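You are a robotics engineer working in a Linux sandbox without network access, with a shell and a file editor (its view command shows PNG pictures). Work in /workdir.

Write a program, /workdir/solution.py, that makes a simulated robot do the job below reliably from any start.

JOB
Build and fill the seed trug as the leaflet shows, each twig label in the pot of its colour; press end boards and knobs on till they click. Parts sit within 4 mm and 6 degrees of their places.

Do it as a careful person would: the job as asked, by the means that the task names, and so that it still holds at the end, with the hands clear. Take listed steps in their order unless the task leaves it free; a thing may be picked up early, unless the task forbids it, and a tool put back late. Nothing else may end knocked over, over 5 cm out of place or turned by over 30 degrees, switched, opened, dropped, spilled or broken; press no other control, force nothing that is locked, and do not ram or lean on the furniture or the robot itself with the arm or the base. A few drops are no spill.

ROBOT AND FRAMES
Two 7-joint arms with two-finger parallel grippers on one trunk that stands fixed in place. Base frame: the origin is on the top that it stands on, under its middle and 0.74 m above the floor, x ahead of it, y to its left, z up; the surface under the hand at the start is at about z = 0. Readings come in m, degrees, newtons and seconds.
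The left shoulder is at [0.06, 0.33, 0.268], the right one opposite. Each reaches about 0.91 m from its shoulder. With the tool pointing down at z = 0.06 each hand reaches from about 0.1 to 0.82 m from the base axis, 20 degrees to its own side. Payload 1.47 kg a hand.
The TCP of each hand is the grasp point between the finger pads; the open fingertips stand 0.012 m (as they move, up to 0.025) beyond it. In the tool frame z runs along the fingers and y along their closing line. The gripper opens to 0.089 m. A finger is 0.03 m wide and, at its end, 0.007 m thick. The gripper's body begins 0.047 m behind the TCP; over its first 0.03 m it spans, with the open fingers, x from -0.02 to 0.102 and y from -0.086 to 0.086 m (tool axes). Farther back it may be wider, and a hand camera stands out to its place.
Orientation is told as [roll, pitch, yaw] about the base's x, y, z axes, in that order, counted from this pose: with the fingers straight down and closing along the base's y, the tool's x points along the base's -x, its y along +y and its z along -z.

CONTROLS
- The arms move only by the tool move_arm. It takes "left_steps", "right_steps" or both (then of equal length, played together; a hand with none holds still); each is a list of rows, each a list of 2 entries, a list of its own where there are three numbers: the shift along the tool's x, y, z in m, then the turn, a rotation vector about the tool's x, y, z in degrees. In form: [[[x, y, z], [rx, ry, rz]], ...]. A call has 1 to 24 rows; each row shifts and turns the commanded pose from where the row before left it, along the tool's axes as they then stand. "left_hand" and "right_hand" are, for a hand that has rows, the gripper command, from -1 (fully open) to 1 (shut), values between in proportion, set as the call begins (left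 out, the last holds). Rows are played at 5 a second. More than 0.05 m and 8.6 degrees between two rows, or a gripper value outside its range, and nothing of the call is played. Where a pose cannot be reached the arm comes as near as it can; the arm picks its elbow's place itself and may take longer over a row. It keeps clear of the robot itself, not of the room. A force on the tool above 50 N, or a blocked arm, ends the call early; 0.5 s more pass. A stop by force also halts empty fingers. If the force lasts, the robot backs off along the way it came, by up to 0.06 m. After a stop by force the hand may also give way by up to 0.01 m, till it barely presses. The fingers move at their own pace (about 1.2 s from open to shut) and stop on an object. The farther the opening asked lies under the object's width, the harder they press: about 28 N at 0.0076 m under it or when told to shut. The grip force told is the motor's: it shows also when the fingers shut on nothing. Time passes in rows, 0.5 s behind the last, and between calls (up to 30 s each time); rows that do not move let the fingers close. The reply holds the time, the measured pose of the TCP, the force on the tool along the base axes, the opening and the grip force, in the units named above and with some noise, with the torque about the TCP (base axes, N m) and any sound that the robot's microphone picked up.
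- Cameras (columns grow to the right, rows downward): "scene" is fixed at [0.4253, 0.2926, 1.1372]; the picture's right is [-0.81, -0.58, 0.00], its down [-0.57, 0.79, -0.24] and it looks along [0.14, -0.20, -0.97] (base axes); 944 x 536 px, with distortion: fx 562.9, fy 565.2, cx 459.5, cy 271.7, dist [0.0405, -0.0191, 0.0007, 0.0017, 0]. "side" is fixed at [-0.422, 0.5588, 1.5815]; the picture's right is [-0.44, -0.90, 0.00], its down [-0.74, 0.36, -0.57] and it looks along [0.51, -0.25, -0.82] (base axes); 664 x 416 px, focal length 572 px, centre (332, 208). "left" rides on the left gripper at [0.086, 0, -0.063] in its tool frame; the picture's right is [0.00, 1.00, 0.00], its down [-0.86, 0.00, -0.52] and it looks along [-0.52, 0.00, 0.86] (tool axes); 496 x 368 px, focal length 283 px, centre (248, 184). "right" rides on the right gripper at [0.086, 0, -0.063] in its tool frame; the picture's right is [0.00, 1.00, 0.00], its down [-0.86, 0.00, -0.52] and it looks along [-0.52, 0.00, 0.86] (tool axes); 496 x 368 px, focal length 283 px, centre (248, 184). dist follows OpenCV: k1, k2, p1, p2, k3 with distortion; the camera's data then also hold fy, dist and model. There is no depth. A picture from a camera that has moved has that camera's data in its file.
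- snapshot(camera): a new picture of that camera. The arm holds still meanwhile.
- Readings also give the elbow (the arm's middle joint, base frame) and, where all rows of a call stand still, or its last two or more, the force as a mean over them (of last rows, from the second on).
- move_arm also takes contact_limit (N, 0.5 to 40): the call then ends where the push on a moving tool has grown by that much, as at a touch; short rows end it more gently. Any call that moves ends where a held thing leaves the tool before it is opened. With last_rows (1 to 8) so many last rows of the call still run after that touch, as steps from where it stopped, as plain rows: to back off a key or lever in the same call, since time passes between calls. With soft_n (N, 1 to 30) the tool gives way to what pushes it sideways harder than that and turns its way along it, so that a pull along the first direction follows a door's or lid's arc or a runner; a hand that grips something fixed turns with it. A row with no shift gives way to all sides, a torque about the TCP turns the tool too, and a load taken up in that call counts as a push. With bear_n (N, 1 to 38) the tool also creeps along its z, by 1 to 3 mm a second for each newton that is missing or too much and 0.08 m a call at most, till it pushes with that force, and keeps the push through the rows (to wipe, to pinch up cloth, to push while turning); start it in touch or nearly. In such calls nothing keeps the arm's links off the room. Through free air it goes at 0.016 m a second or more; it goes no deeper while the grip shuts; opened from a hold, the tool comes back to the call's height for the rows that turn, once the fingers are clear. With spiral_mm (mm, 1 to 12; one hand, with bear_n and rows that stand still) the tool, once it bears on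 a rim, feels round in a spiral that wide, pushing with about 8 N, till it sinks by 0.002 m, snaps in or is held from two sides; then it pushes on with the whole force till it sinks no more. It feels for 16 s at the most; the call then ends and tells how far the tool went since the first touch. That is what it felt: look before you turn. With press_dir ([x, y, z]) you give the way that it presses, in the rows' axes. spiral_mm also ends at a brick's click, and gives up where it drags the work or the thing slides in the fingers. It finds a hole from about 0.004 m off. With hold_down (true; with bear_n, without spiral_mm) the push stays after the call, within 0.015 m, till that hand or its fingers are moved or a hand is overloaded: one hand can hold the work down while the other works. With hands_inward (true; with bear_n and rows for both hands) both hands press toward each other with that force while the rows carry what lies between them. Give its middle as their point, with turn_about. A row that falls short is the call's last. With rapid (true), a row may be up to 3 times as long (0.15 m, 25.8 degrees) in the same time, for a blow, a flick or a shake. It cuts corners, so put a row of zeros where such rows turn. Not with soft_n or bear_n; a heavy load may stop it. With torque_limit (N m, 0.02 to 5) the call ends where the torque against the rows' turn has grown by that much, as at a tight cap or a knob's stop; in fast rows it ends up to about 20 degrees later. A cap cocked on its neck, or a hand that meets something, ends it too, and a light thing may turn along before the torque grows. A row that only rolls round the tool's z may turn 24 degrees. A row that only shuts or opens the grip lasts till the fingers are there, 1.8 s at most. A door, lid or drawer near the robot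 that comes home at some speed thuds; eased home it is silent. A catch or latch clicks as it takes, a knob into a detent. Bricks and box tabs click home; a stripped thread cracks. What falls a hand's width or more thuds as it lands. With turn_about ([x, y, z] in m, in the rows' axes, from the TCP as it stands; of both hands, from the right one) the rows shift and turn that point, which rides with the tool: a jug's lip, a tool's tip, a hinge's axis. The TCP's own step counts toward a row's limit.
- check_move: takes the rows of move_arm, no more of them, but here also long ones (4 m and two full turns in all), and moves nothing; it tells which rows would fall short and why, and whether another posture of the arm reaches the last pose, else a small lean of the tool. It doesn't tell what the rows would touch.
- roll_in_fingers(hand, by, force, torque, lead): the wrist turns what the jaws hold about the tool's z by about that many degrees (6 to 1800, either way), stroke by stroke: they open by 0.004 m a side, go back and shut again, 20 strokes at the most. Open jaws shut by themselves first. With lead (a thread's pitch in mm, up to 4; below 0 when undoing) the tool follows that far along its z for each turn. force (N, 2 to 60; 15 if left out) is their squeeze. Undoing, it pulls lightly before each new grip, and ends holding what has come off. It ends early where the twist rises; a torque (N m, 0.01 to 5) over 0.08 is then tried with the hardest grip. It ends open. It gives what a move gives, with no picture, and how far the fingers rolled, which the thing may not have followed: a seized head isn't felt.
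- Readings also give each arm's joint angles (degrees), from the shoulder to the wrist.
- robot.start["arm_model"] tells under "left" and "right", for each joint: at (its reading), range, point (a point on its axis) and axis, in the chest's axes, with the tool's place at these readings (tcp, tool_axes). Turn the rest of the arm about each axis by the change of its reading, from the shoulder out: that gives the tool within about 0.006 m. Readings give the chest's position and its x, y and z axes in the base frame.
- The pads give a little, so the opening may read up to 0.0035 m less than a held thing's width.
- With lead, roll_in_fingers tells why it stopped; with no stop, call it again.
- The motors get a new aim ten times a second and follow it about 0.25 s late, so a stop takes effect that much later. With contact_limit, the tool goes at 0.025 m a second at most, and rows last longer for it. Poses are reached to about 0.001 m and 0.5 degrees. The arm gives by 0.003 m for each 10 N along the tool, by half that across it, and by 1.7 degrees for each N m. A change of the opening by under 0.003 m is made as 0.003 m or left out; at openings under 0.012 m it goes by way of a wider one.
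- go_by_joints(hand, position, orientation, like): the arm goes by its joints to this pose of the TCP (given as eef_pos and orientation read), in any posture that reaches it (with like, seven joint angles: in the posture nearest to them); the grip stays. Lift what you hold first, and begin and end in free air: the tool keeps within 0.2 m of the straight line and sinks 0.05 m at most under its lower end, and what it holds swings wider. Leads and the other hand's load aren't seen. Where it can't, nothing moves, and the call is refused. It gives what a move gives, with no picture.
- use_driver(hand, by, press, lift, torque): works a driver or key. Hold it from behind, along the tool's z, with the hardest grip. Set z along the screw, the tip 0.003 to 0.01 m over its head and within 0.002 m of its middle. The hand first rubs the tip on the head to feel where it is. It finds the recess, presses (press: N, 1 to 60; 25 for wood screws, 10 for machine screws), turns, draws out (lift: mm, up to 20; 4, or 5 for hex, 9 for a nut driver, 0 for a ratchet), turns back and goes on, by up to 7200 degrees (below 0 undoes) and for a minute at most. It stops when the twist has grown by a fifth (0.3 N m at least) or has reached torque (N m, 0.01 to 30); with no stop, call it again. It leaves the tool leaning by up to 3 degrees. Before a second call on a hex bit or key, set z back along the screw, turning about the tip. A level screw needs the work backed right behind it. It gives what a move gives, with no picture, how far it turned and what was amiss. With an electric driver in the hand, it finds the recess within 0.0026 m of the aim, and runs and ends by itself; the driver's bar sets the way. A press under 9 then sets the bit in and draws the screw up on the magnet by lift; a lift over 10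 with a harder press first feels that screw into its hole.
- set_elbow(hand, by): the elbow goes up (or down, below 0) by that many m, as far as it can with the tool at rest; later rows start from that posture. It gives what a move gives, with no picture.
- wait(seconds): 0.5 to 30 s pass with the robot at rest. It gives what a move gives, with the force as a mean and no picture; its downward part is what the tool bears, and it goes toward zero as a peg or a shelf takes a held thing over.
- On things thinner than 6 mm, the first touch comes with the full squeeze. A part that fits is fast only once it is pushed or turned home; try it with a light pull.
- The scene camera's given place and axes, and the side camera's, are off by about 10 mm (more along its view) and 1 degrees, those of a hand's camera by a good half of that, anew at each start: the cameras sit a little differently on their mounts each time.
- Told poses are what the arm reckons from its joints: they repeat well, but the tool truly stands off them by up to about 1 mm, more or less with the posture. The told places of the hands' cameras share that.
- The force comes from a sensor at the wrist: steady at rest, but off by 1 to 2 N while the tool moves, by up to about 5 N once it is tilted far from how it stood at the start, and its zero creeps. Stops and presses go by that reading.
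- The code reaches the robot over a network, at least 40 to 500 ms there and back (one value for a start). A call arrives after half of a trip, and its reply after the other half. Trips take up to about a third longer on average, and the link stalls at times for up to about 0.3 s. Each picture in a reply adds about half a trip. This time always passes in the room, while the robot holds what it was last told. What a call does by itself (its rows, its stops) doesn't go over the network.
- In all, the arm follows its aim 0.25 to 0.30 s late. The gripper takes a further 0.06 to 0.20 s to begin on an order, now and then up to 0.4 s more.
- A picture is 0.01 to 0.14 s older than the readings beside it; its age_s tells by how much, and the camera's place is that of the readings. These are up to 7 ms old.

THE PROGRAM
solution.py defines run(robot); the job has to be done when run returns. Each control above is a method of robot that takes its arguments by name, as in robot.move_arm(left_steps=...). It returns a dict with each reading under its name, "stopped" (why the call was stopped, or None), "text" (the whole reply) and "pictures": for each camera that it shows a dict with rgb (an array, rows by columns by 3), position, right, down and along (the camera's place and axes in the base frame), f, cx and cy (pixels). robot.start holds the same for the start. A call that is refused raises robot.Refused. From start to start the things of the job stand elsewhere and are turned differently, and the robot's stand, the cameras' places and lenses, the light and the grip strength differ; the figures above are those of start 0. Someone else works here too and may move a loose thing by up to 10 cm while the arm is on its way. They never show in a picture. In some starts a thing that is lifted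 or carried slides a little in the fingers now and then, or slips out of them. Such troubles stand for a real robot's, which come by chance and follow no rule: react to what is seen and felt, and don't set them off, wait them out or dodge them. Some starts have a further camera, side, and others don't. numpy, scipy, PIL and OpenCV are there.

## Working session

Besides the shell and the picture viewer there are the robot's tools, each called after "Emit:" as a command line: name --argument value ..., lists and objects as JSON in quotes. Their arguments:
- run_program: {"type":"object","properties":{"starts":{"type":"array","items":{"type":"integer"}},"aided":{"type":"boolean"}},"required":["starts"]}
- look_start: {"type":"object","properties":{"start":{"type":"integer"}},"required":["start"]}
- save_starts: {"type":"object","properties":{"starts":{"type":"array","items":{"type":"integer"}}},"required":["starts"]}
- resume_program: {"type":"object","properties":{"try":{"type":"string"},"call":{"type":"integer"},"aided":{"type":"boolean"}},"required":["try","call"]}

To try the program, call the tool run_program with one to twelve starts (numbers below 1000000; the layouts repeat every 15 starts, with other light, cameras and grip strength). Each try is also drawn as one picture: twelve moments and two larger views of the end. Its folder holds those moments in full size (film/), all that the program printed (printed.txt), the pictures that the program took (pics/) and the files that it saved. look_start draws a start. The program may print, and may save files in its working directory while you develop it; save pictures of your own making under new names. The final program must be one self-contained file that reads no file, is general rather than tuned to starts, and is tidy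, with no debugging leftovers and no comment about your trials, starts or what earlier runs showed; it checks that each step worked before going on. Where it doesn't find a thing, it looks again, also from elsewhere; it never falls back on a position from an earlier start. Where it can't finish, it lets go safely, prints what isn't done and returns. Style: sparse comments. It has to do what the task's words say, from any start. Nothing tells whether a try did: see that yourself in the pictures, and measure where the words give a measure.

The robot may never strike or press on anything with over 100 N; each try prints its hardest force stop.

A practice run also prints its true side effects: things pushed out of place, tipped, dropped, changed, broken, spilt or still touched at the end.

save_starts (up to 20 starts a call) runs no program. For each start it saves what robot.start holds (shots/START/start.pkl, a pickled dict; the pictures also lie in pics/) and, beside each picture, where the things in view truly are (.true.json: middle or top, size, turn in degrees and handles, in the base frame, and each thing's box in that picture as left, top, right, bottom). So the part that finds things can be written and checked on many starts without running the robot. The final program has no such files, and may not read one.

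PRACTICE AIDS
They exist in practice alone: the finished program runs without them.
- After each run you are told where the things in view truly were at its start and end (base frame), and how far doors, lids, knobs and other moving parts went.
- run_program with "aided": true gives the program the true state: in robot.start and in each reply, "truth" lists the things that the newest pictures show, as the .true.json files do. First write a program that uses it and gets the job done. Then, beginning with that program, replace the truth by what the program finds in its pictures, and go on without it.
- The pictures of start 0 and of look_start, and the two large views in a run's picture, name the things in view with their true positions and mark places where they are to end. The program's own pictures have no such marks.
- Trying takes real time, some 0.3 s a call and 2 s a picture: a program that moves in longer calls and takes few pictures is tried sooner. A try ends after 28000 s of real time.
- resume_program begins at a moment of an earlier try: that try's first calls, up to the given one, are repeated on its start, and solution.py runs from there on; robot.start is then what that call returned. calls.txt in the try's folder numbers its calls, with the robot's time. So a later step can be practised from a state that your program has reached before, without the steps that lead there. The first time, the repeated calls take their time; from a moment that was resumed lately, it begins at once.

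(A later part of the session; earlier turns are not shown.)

View /workdir/v/a.png

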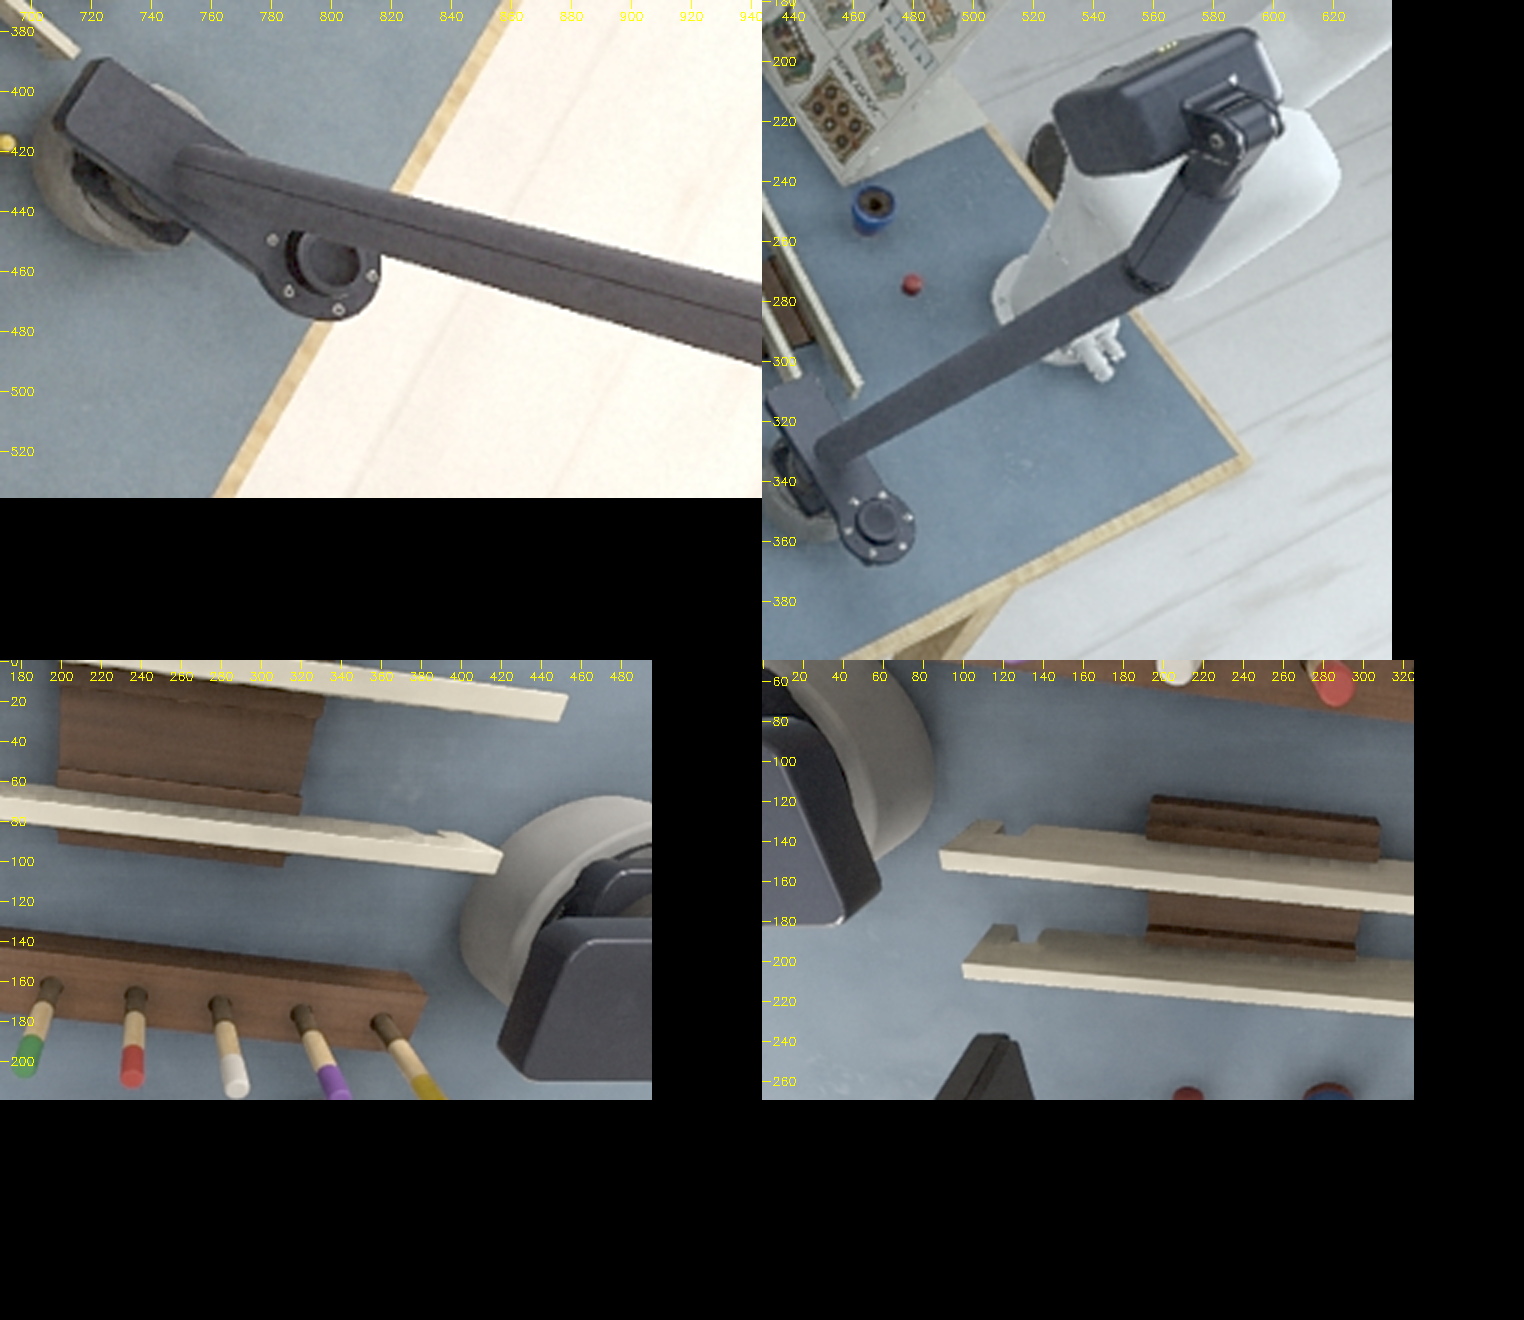

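```bash
cd /workdir
mkdir -p src; cat > src/10_geometry.py <<'EOF'
"""Builds and fills the seed trug: finds each part by sight, fits it by sight and feel, and checks it."""
import itertools

import cv2
import numpy as np
from scipy.optimize import linear_sum_assignment
from scipy.spatial.transform import Rotation

MM = 0.001
UP = np.array([0.0, 0.0, 1.0])


class Trouble(Exception):
    """A step did not work."""


# ---------------------------------------------------------------- poses and boxes

def shift(x=0.0, y=0.0, z=0.0):
    pose = np.eye(4)
    pose[:3, 3] = x, y, z
    return pose


def turn(axis, degrees):
    pose = np.eye(4)
    i, j = {"x": (1, 2), "y": (2, 0), "z": (0, 1)}[axis]
    c, s = np.cos(np.radians(degrees)), np.sin(np.radians(degrees))
    pose[i, i], pose[i, j], pose[j, i], pose[j, j] = c, -s, s, c
    return pose


def flat(x, y, z, yaw=0.0):
    return shift(x, y, z) @ turn("z", yaw)


def twist(six):
    pose = shift(*six[:3])
    pose[:3, :3] = Rotation.from_rotvec(six[3:]).as_matrix()
    return pose


def inverse(pose):
    return np.linalg.inv(pose)


def apply(pose, points):
    return np.asarray(points) @ pose[:3, :3].T + pose[:3, 3]


def unit(v):
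    return v / (np.linalg.norm(v, axis=-1, keepdims=True) + 1e-12)


def yaw_of(pose):
    return np.degrees(np.arctan2(pose[1, 0], pose[0, 0]))


def lean_of(pose):
    return np.degrees(np.arccos(np.clip(pose[2, 2], -1, 1)))


def apart(a, b):
    return np.linalg.norm(a[:3, 3] - b[:3, 3])


def angle_between(a, b):
    return np.degrees(Rotation.from_matrix(a[:3, :3].T @ b[:3, :3]).magnitude())


def raised(pose, by):
    return shift(z=by) @ pose


CORNERS = np.array(list(itertools.product((-1, 1), repeat=3)), float)


class Boxes:
    """Oriented boxes, each rounded off by a radius."""

    def __init__(self, poses=(), halves=(), radii=()):
        self.poses = np.reshape(poses, (-1, 4, 4))
        self.halves = np.reshape(halves, (-1, 3))
        self.radii = np.reshape(radii, -1)

    def __len__(self):
        return len(self.poses)

    def __add__(self, other):
        return join([self, other])

    def at(self, poses):
        """Copies of the boxes at one pose or at each of many."""
        poses = np.reshape(poses, (-1, 1, 4, 4))
        return Boxes(poses @ self.poses, np.tile(self.halves, (len(poses), 1)), np.tile(self.radii, len(poses)))

    def grown(self, by):
        return Boxes(self.poses, self.halves, self.radii + by)

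    def extents(self):
        return np.einsum("nij,nj->ni", abs(self.poses[:, :3, :3]), self.halves) + self.radii[:, None]

    def corners(self):
        local = CORNERS * (self.halves + self.radii[:, None])[:, None]
        return local @ self.poses[:, :3, :3].transpose(0, 2, 1) + self.poses[:, None, :3, 3]

    def bottom(self):
        return self.poses[:, 2, 3] - self.extents()[:, 2]

    def gaps(self, other, most=0.05):
        """For each box, a lower bound of its distance from the other boxes."""
        gaps = np.full(len(self), most)
        offset = other.poses[None, :, :3, 3] - self.poses[:, None, :3, 3]
        near = (abs(offset) < self.extents()[:, None] + other.extents()[None] + most).all(2)
        i, j = np.nonzero(near)
        if not len(i):
            return gaps
        mine = self.poses[i, :3, :3].transpose(0, 2, 1)
        theirs = other.poses[j, :3, :3].transpose(0, 2, 1)
        offset = offset[i, j]
        crossed = np.cross(mine[:, :, None], theirs[:, None]).reshape(-1, 9, 3)
        axes = unit(np.concatenate([mine, theirs, crossed, offset[:, None]], 1))
        across = axes.transpose(0, 2, 1)
        room = (abs(offset[:, None] @ across) - self.halves[i, None] @ abs(mine @ across)
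                - other.halves[j, None] @ abs(theirs @ across))[:, 0]
        room[abs(axes).sum(2) < 0.5] = -1.0
        np.minimum.at(gaps, i, room.max(1) - self.radii[i] - other.radii[j])
        return gaps

    def hide(self, eye, points):
        """Which points the boxes hide from the eye."""
        if not len(self) or not len(points):
            return np.zeros(len(points), bool)
        low, high = np.minimum(points.min(0), eye), np.maximum(points.max(0), eye)
        centres, extents = self.poses[:, :3, 3], self.extents()
        near = ((centres + extents > low) & (centres - extents < high)).all(1)
        axes = self.poses[near, :3, :3]
        start = (points[None] - centres[near, None]) @ axes
        way = (eye - points)[None] @ axes + 1e-12
        half = (self.halves + self.radii[:, None])[near, None]
        a, b = (-half - start) / way, (half - start) / way
        return (np.minimum(a, b).max(2).clip(0) < np.maximum(a, b).min(2).clip(None, 1)).any(0)


def join(groups):
    groups = [Boxes(), *groups]
    return Boxes(*(np.concatenate([getattr(g, part) for g in groups]) for part in ("poses", "halves", "radii")))


# Sizes of shapes are written in mm.

def block(x0, x1, y0, y1, z0, z1):
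    low, high = np.array([x0, y0, z0]) * MM, np.array([x1, y1, z1]) * MM
    return Boxes(shift(*(low + high) / 2), abs(high - low) / 2, 0.0)


def bar(a, b, width=0.0, depth=0.0, radius=0.0):
    a, b = np.array(a) * MM, np.array(b) * MM
    along = unit(b - a)
    side = unit(np.cross(along, np.eye(3)[abs(along).argmin()]))
    pose = shift(*(a + b) / 2)
    pose[:3, :3] = np.stack([np.cross(side, along), side, along], 1)
    return Boxes(pose, [width * MM / 2, depth * MM / 2, np.linalg.norm(b - a) / 2], radius * MM)


def drum(radius, z0, z1, sides=8):
    half = radius * np.tan(np.pi / sides)
    return block(-radius, radius, -half, half, z0, z1).at([turn("z", 360 * k / sides) for k in range(sides // 2)])


EOF
cat > src/20_arm.py <<'EOF'
# ---------------------------------------------------------------- the robot's body

HANDS = ("left", "right")
FULL_OPENING = 0.0888
LINKS = np.array([[0, 0, 0], [0, 0, 0], [0, 0, 293], [52.5, 0, 0], [-77.5, 0, 342.5], [0, 0, 0], [-76, 0, 97]]) * MM
TOOL = shift(z=0.1498) @ turn("z", 180)
FINGERS_DOWN = turn("y", 180)
LENS = shift(0.086, 0, -0.063) @ turn("y", -31.1) @ turn("z", 90)
LINK_BOXES = {
    1: bar((0, -35, 0), (0, 35, 0), radius=60) + bar((0, 0, 0), (20, 0, 250), radius=58),
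    3: join([bar((0, -45, 0), (0, 45, 0), radius=52), bar((0, 0, 0), (-77, 0, 120), radius=52),
             bar((-77, 0, 120), (-77, 0, 230), radius=47)]),
    4: bar((0, 0, -110), (0, 0, 0), depth=45, radius=45),
    5: bar((0, -40, 0), (0, 40, 0), radius=47) + bar((-76, 0, 5), (-76, 0, 65), radius=45),
}
MAST = join([drum(52, 0, 50), block(-130, 45, -32, 32, 0, 125), block(-65, -20, -22, 22, 0, 1000),
             block(-110, 80, -70, 70, 680, 1000)])
COLUMN = drum(80, 0, 16) + drum(62, 0, 300)
PALM = join([block(-23, 23, -53, 53, -77, -45), block(-31, 31, -53, 53, -115, -77),
             block(-38, 38, -53, 53, -180, -115), block(-58, -30, -18, 18, -119, -79)])
CAMERA_BODY = block(72, 104, -14, 14, -96, -58) + bar((34, 0, -122), (82, 0, -88), 9, 9)


def finger_swing(opening):
    return np.arcsin((opening / 2 - 0.0089) / 0.055)


def tip_reach(opening):
    """How far the fingertips stand beyond the TCP."""
    return 0.055 * np.cos(finger_swing(opening)) - 0.030


def finger_boxes(opening):
    y, tip = opening / 2 / MM, tip_reach(opening) / MM
    swing = finger_swing(opening) + np.radians(26)
    knuckle = (0, 35 + 47 * np.sin(swing), -90 + 47 * np.cos(swing))
    finger = join([block(-15.3, 15.3, y, y + 7, tip - 38, tip), block(-10, 10, y, y + 14, tip - 38, tip - 13),
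                   block(-15, 15, y + 1, y + 19, tip - 54, tip - 38),
                   bar((0, y + 14, tip - 48), knuckle, 8, 0, radius=7), bar(knuckle, (0, 35, -90), radius=8)])
    return finger.at([np.eye(4), turn("z", 180)])


def hand_boxes(opening):
    return finger_boxes(opening) + PALM + CAMERA_BODY


class Arm:
    """Kinematics of one arm; joint angles in degrees, many postures at a time."""

    def __init__(self, model, chest):
        self.shoulder = np.array(model["point"][0]) + chest
        self.sign = np.sign(model["axis"][0][2])
        self.limits = np.array(model["range"]) + [[8, -8], [8, -8], [8, -8], [36, -25], [8, -8], [8, -8], [12, -12]]
        self.column = COLUMN.at(shift(*self.shoulder[:2]))

    def frames(self, joints):
        joints = np.radians(np.reshape(joints, (-1, 7)))
        pose, frames = shift(*self.shoulder), []
        for k in range(7):
            i, j, angle = (2, 0, joints[:, k]) if k % 2 else (0, 1, self.sign * joints[:, k])
            step = np.tile(shift(*LINKS[k]), (len(joints), 1, 1))
            step[:, i, i] = step[:, j, j] = np.cos(angle)
            step[:, j, i], step[:, i, j] = np.sin(angle), -np.sin(angle)
            pose = pose @ step
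            frames.append(pose)
        return frames + [pose @ TOOL]

    def tool(self, joints):
        return self.frames(joints)[-1]

    def links(self, joints):
        """The links' boxes, one group for each link."""
        frames = self.frames(joints)
        return [boxes.at(frames[k]) for k, boxes in LINK_BOXES.items()]

    def first_guess(self, poses):
        along = poses[:, :3, 2]
        knee = poses[:, :3, 3] - 0.2468 * along - self.shoulder
        bearing = np.arctan2(knee[:, 1], knee[:, 0])
        pitch = np.arctan2(along[:, 0] * np.cos(bearing) + along[:, 1] * np.sin(bearing), along[:, 2]) % (2 * np.pi)
        out = np.hypot(knee[:, 0], knee[:, 1]) + 0.076 * np.cos(pitch)
        height = knee[:, 2] - 0.076 * np.sin(pitch)
        upper, fore = np.hypot(0.0525, 0.293), np.hypot(0.0775, 0.3425)
        bend = np.arccos(np.clip((out ** 2 + height ** 2 - upper ** 2 - fore ** 2) / (2 * upper * fore), -1, 0.98))
        lift = np.arctan2(out, height) - np.arctan2(fore * np.sin(bend), upper + fore * np.cos(bend))
        joints = np.zeros((len(poses), 7))
        joints[:, 0] = self.sign * np.degrees(bearing)
        joints[:, 1] = np.degrees(lift) - 10.2
        joints[:, 3] = np.degrees(bend) + 22.9
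        joints[:, 5] = np.degrees(pitch) - joints[:, 1] - joints[:, 3]
        rest = self.tool(joints)[:, :3, :3].transpose(0, 2, 1) @ poses[:, :3, :3]
        joints[:, 6] = self.sign * np.degrees(np.arctan2(rest[:, 1, 0] - rest[:, 0, 1], rest[:, 0, 0] + rest[:, 1, 1]))
        return joints

    def solve(self, poses):
        """Elbow-up postures for the tool poses, and which of them can be taken."""
        poses = np.reshape(poses, (-1, 4, 4))
        joints = self.first_guess(poses)
        for _ in range(9):
            frames = self.frames(joints)
            tool = frames[-1]
            error = np.c_[poses[:, :3, 3] - tool[:, :3, 3],
                          0.1 * np.cross(tool[:, :3, :3], poses[:, :3, :3], axis=1).sum(2)]
            axes = np.stack([f[:, :3, 1] if k % 2 else self.sign * f[:, :3, 2] for k, f in enumerate(frames[:7])], 1)
            levers = tool[:, None, :3, 3] - np.stack([f[:, :3, 3] for f in frames[:7]], 1)
            jacobian = np.concatenate([np.cross(axes, levers), 0.2 * axes], 2)
            ease = -np.radians(joints) * [0, 0, 0.7, 0, 0.2, 0, 0]
            wanted = error - (ease[:, None] @ jacobian)[:, 0]
            square = jacobian.transpose(0, 2, 1) @ jacobian + 2e-6 * np.eye(6)
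            step = ease + (jacobian @ np.linalg.solve(square, wanted[..., None]))[..., 0]
            joints += np.degrees(step / np.maximum(1, abs(step).max(1, keepdims=True) / 0.5))
        joints = (joints + 180) % 360 - 180
        within = ((joints > self.limits[:, 0]) & (joints < self.limits[:, 1])).all(1)
        return joints, within & (abs(error).max(1) < 0.001)


EOF
cat > build.sh <<'EOF'
#!/bin/bash
cd /workdir; cat src/*.py > main.py; cat main.py $@ > solution.py; python3 -m py_compile solution.py
EOF
chmod +x build.sh; mkdir -p dev; cat > dev/park.py <<'EOF'
def run(robot):
    st=robot.start
    for h in HANDS:
        arm=Arm(st['arm_model'][h],st['chest position'])
        r=robot.move_arm(**{h+'_steps':[[[0,0,-(0.36-st[h+'_eef_pos'][2])/4],[0,0,0]]]*4})
        s=1 if h=='left' else -1
        q=np.array([arm.sign*s*75,-25,0,125,0,80,0.])
        T=arm.tool(q)[0]
        o=Rotation.from_matrix(T[:3,:3]@FINGERS_DOWN[:3,:3].T).as_euler('xyz',degrees=True)
        try:
            r2=robot.go_by_joints(hand=h,position=T[:3,3].tolist(),orientation=o.tolist(),like=q.tolist())
            print(h,T[:3,3].round(3),r2['time']-r['time'],r2[h+'_joint angles'],r2[h+'_eef_pos'],r2['stopped'])
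        except robot.Refused as e: print('refused',e)
    robot.snapshot(camera='scene')
EOF
./build.sh dev/park.py; python3 -c "
from main import *
import pickle,time
st=pickle.load(open('shots/0/start.pkl','rb'))
np.set_printoptions(precision=3,suppress=True,linewidth=150)
for h in HANDS:
    a=Arm(st['arm_model'][h],st['chest position']);T=a.tool(st[h+'_joint angles'])[0];print(T[:3].ravel());print((T@LENS)[:3].T.ravel(),st['pictures'][h]['down'])
    rng=np.random.default_rng(0)
    P=np.array([flat(rng.uniform(.2,.7),rng.uniform(-.2,.2),rng.uniform(0,.2),rng.uniform(0,360))@turn('y',rng.uniform(-30,30))@FINGERS_DOWN for i in range(500)])
    t=time.time();q,ok=a.solve(P);print(time.time()-t,ok.mean(),abs(q[ok]).mean(0),abs(q[ok]).max(0),(abs(a.tool(q)-P).max((1,2))<1e-3).mean())
"
```

```text
[-1.    -0.     0.001  0.438 -0.     1.    -0.001  0.151 -0.001 -0.001 -1.     0.27 ]
[-0.     1.    -0.001  0.856  0.001  0.517  0.517 -0.    -0.856  0.352  0.151  0.332] [ 0.856 -0.     0.517]
0.017169952392578125 0.742 [ 42.242  25.724   2.739 107.982  13.826  49.737  82.065] [ 80.63   68.449  49.701 155.941  73.445  92.265 162.124] 0.906
[-1.     0.001  0.     0.414  0.001  1.     0.    -0.206 -0.     0.    -1.     0.251]
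[ 0.001  1.     0.     0.856 -0.001  0.517  0.517 -0.    -0.856  0.328 -0.206  0.314] [ 0.856 -0.002  0.517]
0.013908624649047852 0.736 [ 41.299  25.017   2.632 109.802  13.316  49.237  80.408] [137.041  65.599  56.352 153.255  61.292  99.396 162.732] 0.908
```

Emit:
run_program --starts '[5]' --aided true

```text
start 5: the program ran to its end; ended at 12 s after 5 calls; force stops 0; side effects: none; picture: runs/007_start5/film.png
truly, at the start (base frame, m): trug floor middle [0.425, -0.017, 0.016], turned -3.0 degrees; side slat middle [0.713, 0.062, 0.029], turned -9.0 degrees; side slat middle [0.721, 0.114, 0.029], turned -9.0 degrees; pot plate middle [0.164, 0.023, 0.012], turned 6.0 degrees; red thumb pot middle [0.011, -0.114, 0.023], turned -25.0 degrees; red twig label middle [0.701, -0.043, 0.049], turned 5.0 degrees; yellow thumb pot middle [0.431, -0.192, 0.023], turned -23.0 degrees; yellow twig label middle [0.821, -0.032, 0.049], turned 5.0 degrees; blue thumb pot middle [0.536, -0.23, 0.023], turned -35.0 degrees; blue twig label middle [0.621, -0.051, 0.049], turned 5.0 degrees; purple thumb pot middle [0.779, -0.255, 0.023], turned 0.0 degrees; purple twig label middle [0.781, -0.036, 0.049], turned 5.0 degrees; white thumb pot middle [0.213, -0.169, 0.023], turned -144.0 degrees; white twig label middle [0.741, -0.04, 0.049], turned 5.0 degrees; green thumb pot middle [0.181, -0.304, 0.023], turned 55.0 degrees; green twig label middle [0.661, -0.047, 0.049], turned 5.0 degrees
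truly, at the end (base frame, m): trug floor middle [0.425, -0.017, 0.016], turned -3.0 degrees; side slat middle [0.713, 0.062, 0.029], turned -9.0 degrees; side slat middle [0.721, 0.114, 0.029], turned -9.0 degrees; pot plate middle [0.164, 0.023, 0.012], turned 6.0 degrees; red thumb pot middle [0.011, -0.114, 0.023], turned -25.0 degrees; red twig label middle [0.701, -0.043, 0.049], turned 5.0 degrees; yellow thumb pot middle [0.431, -0.192, 0.023], turned -23.0 degrees; yellow twig label middle [0.821, -0.032, 0.049], turned 5.0 degrees; blue thumb pot middle [0.536, -0.23, 0.023], turned -35.0 degrees; blue twig label middle [0.621, -0.051, 0.049], turned 5.0 degrees; purple thumb pot middle [0.779, -0.255, 0.023], turned 0.0 degrees; purple twig label middle [0.781, -0.036, 0.049], turned 5.0 degrees; white thumb pot middle [0.213, -0.169, 0.023], turned -144.0 degrees; white twig label middle [0.741, -0.04, 0.049], turned 5.0 degrees; green thumb pot middle [0.181, -0.304, 0.023], turned 55.0 degrees; green twig label middle [0.661, -0.047, 0.049], turned 5.0 degrees
left [0.151 0.669 0.326] 4.0 [-72.3, -25.0, -2.0, 124.9, -1.0, 80.1, 1.1] [0.1507, 0.6684, 0.3257] None
right [ 0.151 -0.669  0.326] 4.199999999999999 [-72.5, -25.1, -2.0, 125.1, -0.9, 79.9, 0.7] [0.1505, -0.6684, 0.3251] None
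```

```bash
cd /workdir && ls && cat build.sh && cat src/10_geometry.py && cat src/20_arm.py && cat dev/park.py
```

```text
__pycache__
build.sh
dev
fitlib.py
m_col.py
m_end.py
m_end2.py
m_fix.py
m_floor.py
m_rest.py
main.py
pics
runs
shots
solution.py
src
start0
tools.py
v
x_base.py
#!/bin/bash
cd /workdir; cat src/*.py > main.py; cat main.py $@ > solution.py; python3 -m py_compile solution.py
"""Builds and fills the seed trug: finds each part by sight, fits it by sight and feel, and checks it."""
import itertools

import cv2
import numpy as np
from scipy.optimize import linear_sum_assignment
from scipy.spatial.transform import Rotation

MM = 0.001
UP = np.array([0.0, 0.0, 1.0])


class Trouble(Exception):
    """A step did not work."""


# ---------------------------------------------------------------- poses and boxes

def shift(x=0.0, y=0.0, z=0.0):
    pose = np.eye(4)
    pose[:3, 3] = x, y, z
    return pose


def turn(axis, degrees):
    pose = np.eye(4)
    i, j = {"x": (1, 2), "y": (2, 0), "z": (0, 1)}[axis]
    c, s = np.cos(np.radians(degrees)), np.sin(np.radians(degrees))
    pose[i, i], pose[i, j], pose[j, i], pose[j, j] = c, -s, s, c
    return pose


def flat(x, y, z, yaw=0.0):
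    return shift(x, y, z) @ turn("z", yaw)


def twist(six):
    pose = shift(*six[:3])
    pose[:3, :3] = Rotation.from_rotvec(six[3:]).as_matrix()
    return pose


def inverse(pose):
    return np.linalg.inv(pose)


def apply(pose, points):
    return np.asarray(points) @ pose[:3, :3].T + pose[:3, 3]


def unit(v):
    return v / (np.linalg.norm(v, axis=-1, keepdims=True) + 1e-12)


def yaw_of(pose):
    return np.degrees(np.arctan2(pose[1, 0], pose[0, 0]))


def lean_of(pose):
    return np.degrees(np.arccos(np.clip(pose[2, 2], -1, 1)))


def apart(a, b):
    return np.linalg.norm(a[:3, 3] - b[:3, 3])


def angle_between(a, b):
    return np.degrees(Rotation.from_matrix(a[:3, :3].T @ b[:3, :3]).magnitude())


def raised(pose, by):
    return shift(z=by) @ pose


CORNERS = np.array(list(itertools.product((-1, 1), repeat=3)), float)


class Boxes:
    """Oriented boxes, each rounded off by a radius."""

    def __init__(self, poses=(), halves=(), radii=()):
        self.poses = np.reshape(poses, (-1, 4, 4))
        self.halves = np.reshape(halves, (-1, 3))
        self.radii = np.reshape(radii, -1)

    def __len__(self):
        return len(self.poses)

    def __add__(self, other):
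        return join([self, other])

    def at(self, poses):
        """Copies of the boxes at one pose or at each of many."""
        poses = np.reshape(poses, (-1, 1, 4, 4))
        return Boxes(poses @ self.poses, np.tile(self.halves, (len(poses), 1)), np.tile(self.radii, len(poses)))

    def grown(self, by):
        return Boxes(self.poses, self.halves, self.radii + by)

    def extents(self):
        return np.einsum("nij,nj->ni", abs(self.poses[:, :3, :3]), self.halves) + self.radii[:, None]

    def corners(self):
        local = CORNERS * (self.halves + self.radii[:, None])[:, None]
        return local @ self.poses[:, :3, :3].transpose(0, 2, 1) + self.poses[:, None, :3, 3]

    def bottom(self):
        return self.poses[:, 2, 3] - self.extents()[:, 2]

    def gaps(self, other, most=0.05):
        """For each box, a lower bound of its distance from the other boxes."""
        gaps = np.full(len(self), most)
        offset = other.poses[None, :, :3, 3] - self.poses[:, None, :3, 3]
        near = (abs(offset) < self.extents()[:, None] + other.extents()[None] + most).all(2)
        i, j = np.nonzero(near)
        if not len(i):
            return gaps
        mine = self.poses[i, :3, :3].transpose(0, 2, 1)
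        theirs = other.poses[j, :3, :3].transpose(0, 2, 1)
        offset = offset[i, j]
        crossed = np.cross(mine[:, :, None], theirs[:, None]).reshape(-1, 9, 3)
        axes = unit(np.concatenate([mine, theirs, crossed, offset[:, None]], 1))
        across = axes.transpose(0, 2, 1)
        room = (abs(offset[:, None] @ across) - self.halves[i, None] @ abs(mine @ across)
                - other.halves[j, None] @ abs(theirs @ across))[:, 0]
        room[abs(axes).sum(2) < 0.5] = -1.0
        np.minimum.at(gaps, i, room.max(1) - self.radii[i] - other.radii[j])
        return gaps

    def hide(self, eye, points):
        """Which points the boxes hide from the eye."""
        if not len(self) or not len(points):
            return np.zeros(len(points), bool)
        low, high = np.minimum(points.min(0), eye), np.maximum(points.max(0), eye)
        centres, extents = self.poses[:, :3, 3], self.extents()
        near = ((centres + extents > low) & (centres - extents < high)).all(1)
        axes = self.poses[near, :3, :3]
        start = (points[None] - centres[near, None]) @ axes
        way = (eye - points)[None] @ axes + 1e-12
        half = (self.halves + self.radii[:, None])[near, None]
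        a, b = (-half - start) / way, (half - start) / way
        return (np.minimum(a, b).max(2).clip(0) < np.maximum(a, b).min(2).clip(None, 1)).any(0)


def join(groups):
    groups = [Boxes(), *groups]
    return Boxes(*(np.concatenate([getattr(g, part) for g in groups]) for part in ("poses", "halves", "radii")))


# Sizes of shapes are written in mm.

def block(x0, x1, y0, y1, z0, z1):
    low, high = np.array([x0, y0, z0]) * MM, np.array([x1, y1, z1]) * MM
    return Boxes(shift(*(low + high) / 2), abs(high - low) / 2, 0.0)


def bar(a, b, width=0.0, depth=0.0, radius=0.0):
    a, b = np.array(a) * MM, np.array(b) * MM
    along = unit(b - a)
    side = unit(np.cross(along, np.eye(3)[abs(along).argmin()]))
    pose = shift(*(a + b) / 2)
    pose[:3, :3] = np.stack([np.cross(side, along), side, along], 1)
    return Boxes(pose, [width * MM / 2, depth * MM / 2, np.linalg.norm(b - a) / 2], radius * MM)


def drum(radius, z0, z1, sides=8):
    half = radius * np.tan(np.pi / sides)
    return block(-radius, radius, -half, half, z0, z1).at([turn("z", 360 * k / sides) for k in range(sides // 2)])


# ---------------------------------------------------------------- the robot's body

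HANDS = ("left", "right")
FULL_OPENING = 0.0888
LINKS = np.array([[0, 0, 0], [0, 0, 0], [0, 0, 293], [52.5, 0, 0], [-77.5, 0, 342.5], [0, 0, 0], [-76, 0, 97]]) * MM
TOOL = shift(z=0.1498) @ turn("z", 180)
FINGERS_DOWN = turn("y", 180)
LENS = shift(0.086, 0, -0.063) @ turn("y", -31.1) @ turn("z", 90)
LINK_BOXES = {
    1: bar((0, -35, 0), (0, 35, 0), radius=60) + bar((0, 0, 0), (20, 0, 250), radius=58),
    3: join([bar((0, -45, 0), (0, 45, 0), radius=52), bar((0, 0, 0), (-77, 0, 120), radius=52),
             bar((-77, 0, 120), (-77, 0, 230), radius=47)]),
    4: bar((0, 0, -110), (0, 0, 0), depth=45, radius=45),
    5: bar((0, -40, 0), (0, 40, 0), radius=47) + bar((-76, 0, 5), (-76, 0, 65), radius=45),
}
MAST = join([drum(52, 0, 50), block(-130, 45, -32, 32, 0, 125), block(-65, -20, -22, 22, 0, 1000),
             block(-110, 80, -70, 70, 680, 1000)])
COLUMN = drum(80, 0, 16) + drum(62, 0, 300)
PALM = join([block(-23, 23, -53, 53, -77, -45), block(-31, 31, -53, 53, -115, -77),
             block(-38, 38, -53, 53, -180, -115), block(-58, -30, -18, 18, -119, -79)])
CAMERA_BODY = block(72, 104, -14, 14, -96, -58) + bar((34, 0, -122), (82, 0, -88), 9, 9)


def finger_swing(opening):
    return np.arcsin((opening / 2 - 0.0089) / 0.055)


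def tip_reach(opening):
    """How far the fingertips stand beyond the TCP."""
    return 0.055 * np.cos(finger_swing(opening)) - 0.030


def finger_boxes(opening):
    y, tip = opening / 2 / MM, tip_reach(opening) / MM
    swing = finger_swing(opening) + np.radians(26)
    knuckle = (0, 35 + 47 * np.sin(swing), -90 + 47 * np.cos(swing))
    finger = join([block(-15.3, 15.3, y, y + 7, tip - 38, tip), block(-10, 10, y, y + 14, tip - 38, tip - 13),
                   block(-15, 15, y + 1, y + 19, tip - 54, tip - 38),
                   bar((0, y + 14, tip - 48), knuckle, 8, 0, radius=7), bar(knuckle, (0, 35, -90), radius=8)])
    return finger.at([np.eye(4), turn("z", 180)])


def hand_boxes(opening):
    return finger_boxes(opening) + PALM + CAMERA_BODY


class Arm:
    """Kinematics of one arm; joint angles in degrees, many postures at a time."""

    def __init__(self, model, chest):
        self.shoulder = np.array(model["point"][0]) + chest
        self.sign = np.sign(model["axis"][0][2])
        self.limits = np.array(model["range"]) + [[8, -8], [8, -8], [8, -8], [36, -25], [8, -8], [8, -8], [12, -12]]
        self.column = COLUMN.at(shift(*self.shoulder[:2]))

    def frames(self, joints):
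        joints = np.radians(np.reshape(joints, (-1, 7)))
        pose, frames = shift(*self.shoulder), []
        for k in range(7):
            i, j, angle = (2, 0, joints[:, k]) if k % 2 else (0, 1, self.sign * joints[:, k])
            step = np.tile(shift(*LINKS[k]), (len(joints), 1, 1))
            step[:, i, i] = step[:, j, j] = np.cos(angle)
            step[:, j, i], step[:, i, j] = np.sin(angle), -np.sin(angle)
            pose = pose @ step
            frames.append(pose)
        return frames + [pose @ TOOL]

    def tool(self, joints):
        return self.frames(joints)[-1]

    def links(self, joints):
        """The links' boxes, one group for each link."""
        frames = self.frames(joints)
        return [boxes.at(frames[k]) for k, boxes in LINK_BOXES.items()]

    def first_guess(self, poses):
        along = poses[:, :3, 2]
        knee = poses[:, :3, 3] - 0.2468 * along - self.shoulder
        bearing = np.arctan2(knee[:, 1], knee[:, 0])
        pitch = np.arctan2(along[:, 0] * np.cos(bearing) + along[:, 1] * np.sin(bearing), along[:, 2]) % (2 * np.pi)
        out = np.hypot(knee[:, 0], knee[:, 1]) + 0.076 * np.cos(pitch)
        height = knee[:, 2] - 0.076 * np.sin(pitch)
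        upper, fore = np.hypot(0.0525, 0.293), np.hypot(0.0775, 0.3425)
        bend = np.arccos(np.clip((out ** 2 + height ** 2 - upper ** 2 - fore ** 2) / (2 * upper * fore), -1, 0.98))
        lift = np.arctan2(out, height) - np.arctan2(fore * np.sin(bend), upper + fore * np.cos(bend))
        joints = np.zeros((len(poses), 7))
        joints[:, 0] = self.sign * np.degrees(bearing)
        joints[:, 1] = np.degrees(lift) - 10.2
        joints[:, 3] = np.degrees(bend) + 22.9
        joints[:, 5] = np.degrees(pitch) - joints[:, 1] - joints[:, 3]
        rest = self.tool(joints)[:, :3, :3].transpose(0, 2, 1) @ poses[:, :3, :3]
        joints[:, 6] = self.sign * np.degrees(np.arctan2(rest[:, 1, 0] - rest[:, 0, 1], rest[:, 0, 0] + rest[:, 1, 1]))
        return joints

    def solve(self, poses):
        """Elbow-up postures for the tool poses, and which of them can be taken."""
        poses = np.reshape(poses, (-1, 4, 4))
        joints = self.first_guess(poses)
        for _ in range(9):
            frames = self.frames(joints)
            tool = frames[-1]
            error = np.c_[poses[:, :3, 3] - tool[:, :3, 3],
                          0.1 * np.cross(tool[:, :3, :3], poses[:, :3, :3], axis=1).sum(2)]
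            axes = np.stack([f[:, :3, 1] if k % 2 else self.sign * f[:, :3, 2] for k, f in enumerate(frames[:7])], 1)
            levers = tool[:, None, :3, 3] - np.stack([f[:, :3, 3] for f in frames[:7]], 1)
            jacobian = np.concatenate([np.cross(axes, levers), 0.2 * axes], 2)
            ease = -np.radians(joints) * [0, 0, 0.7, 0, 0.2, 0, 0]
            wanted = error - (ease[:, None] @ jacobian)[:, 0]
            square = jacobian.transpose(0, 2, 1) @ jacobian + 2e-6 * np.eye(6)
            step = ease + (jacobian @ np.linalg.solve(square, wanted[..., None]))[..., 0]
            joints += np.degrees(step / np.maximum(1, abs(step).max(1, keepdims=True) / 0.5))
        joints = (joints + 180) % 360 - 180
        within = ((joints > self.limits[:, 0]) & (joints < self.limits[:, 1])).all(1)
        return joints, within & (abs(error).max(1) < 0.001)


def run(robot):
    st=robot.start
    for h in HANDS:
        arm=Arm(st['arm_model'][h],st['chest position'])
        r=robot.move_arm(**{h+'_steps':[[[0,0,-(0.36-st[h+'_eef_pos'][2])/4],[0,0,0]]]*4})
        s=1 if h=='left' else -1
        q=np.array([arm.sign*s*75,-25,0,125,0,80,0.])
        T=arm.tool(q)[0]
        o=Rotation.from_matrix(T[:3,:3]@FINGERS_DOWN[:3,:3].T).as_euler('xyz',degrees=True)
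        try:
            r2=robot.go_by_joints(hand=h,position=T[:3,3].tolist(),orientation=o.tolist(),like=q.tolist())
            print(h,T[:3,3].round(3),r2['time']-r['time'],r2[h+'_joint angles'],r2[h+'_eef_pos'],r2['stopped'])
        except robot.Refused as e: print('refused',e)
    robot.snapshot(camera='scene')
```

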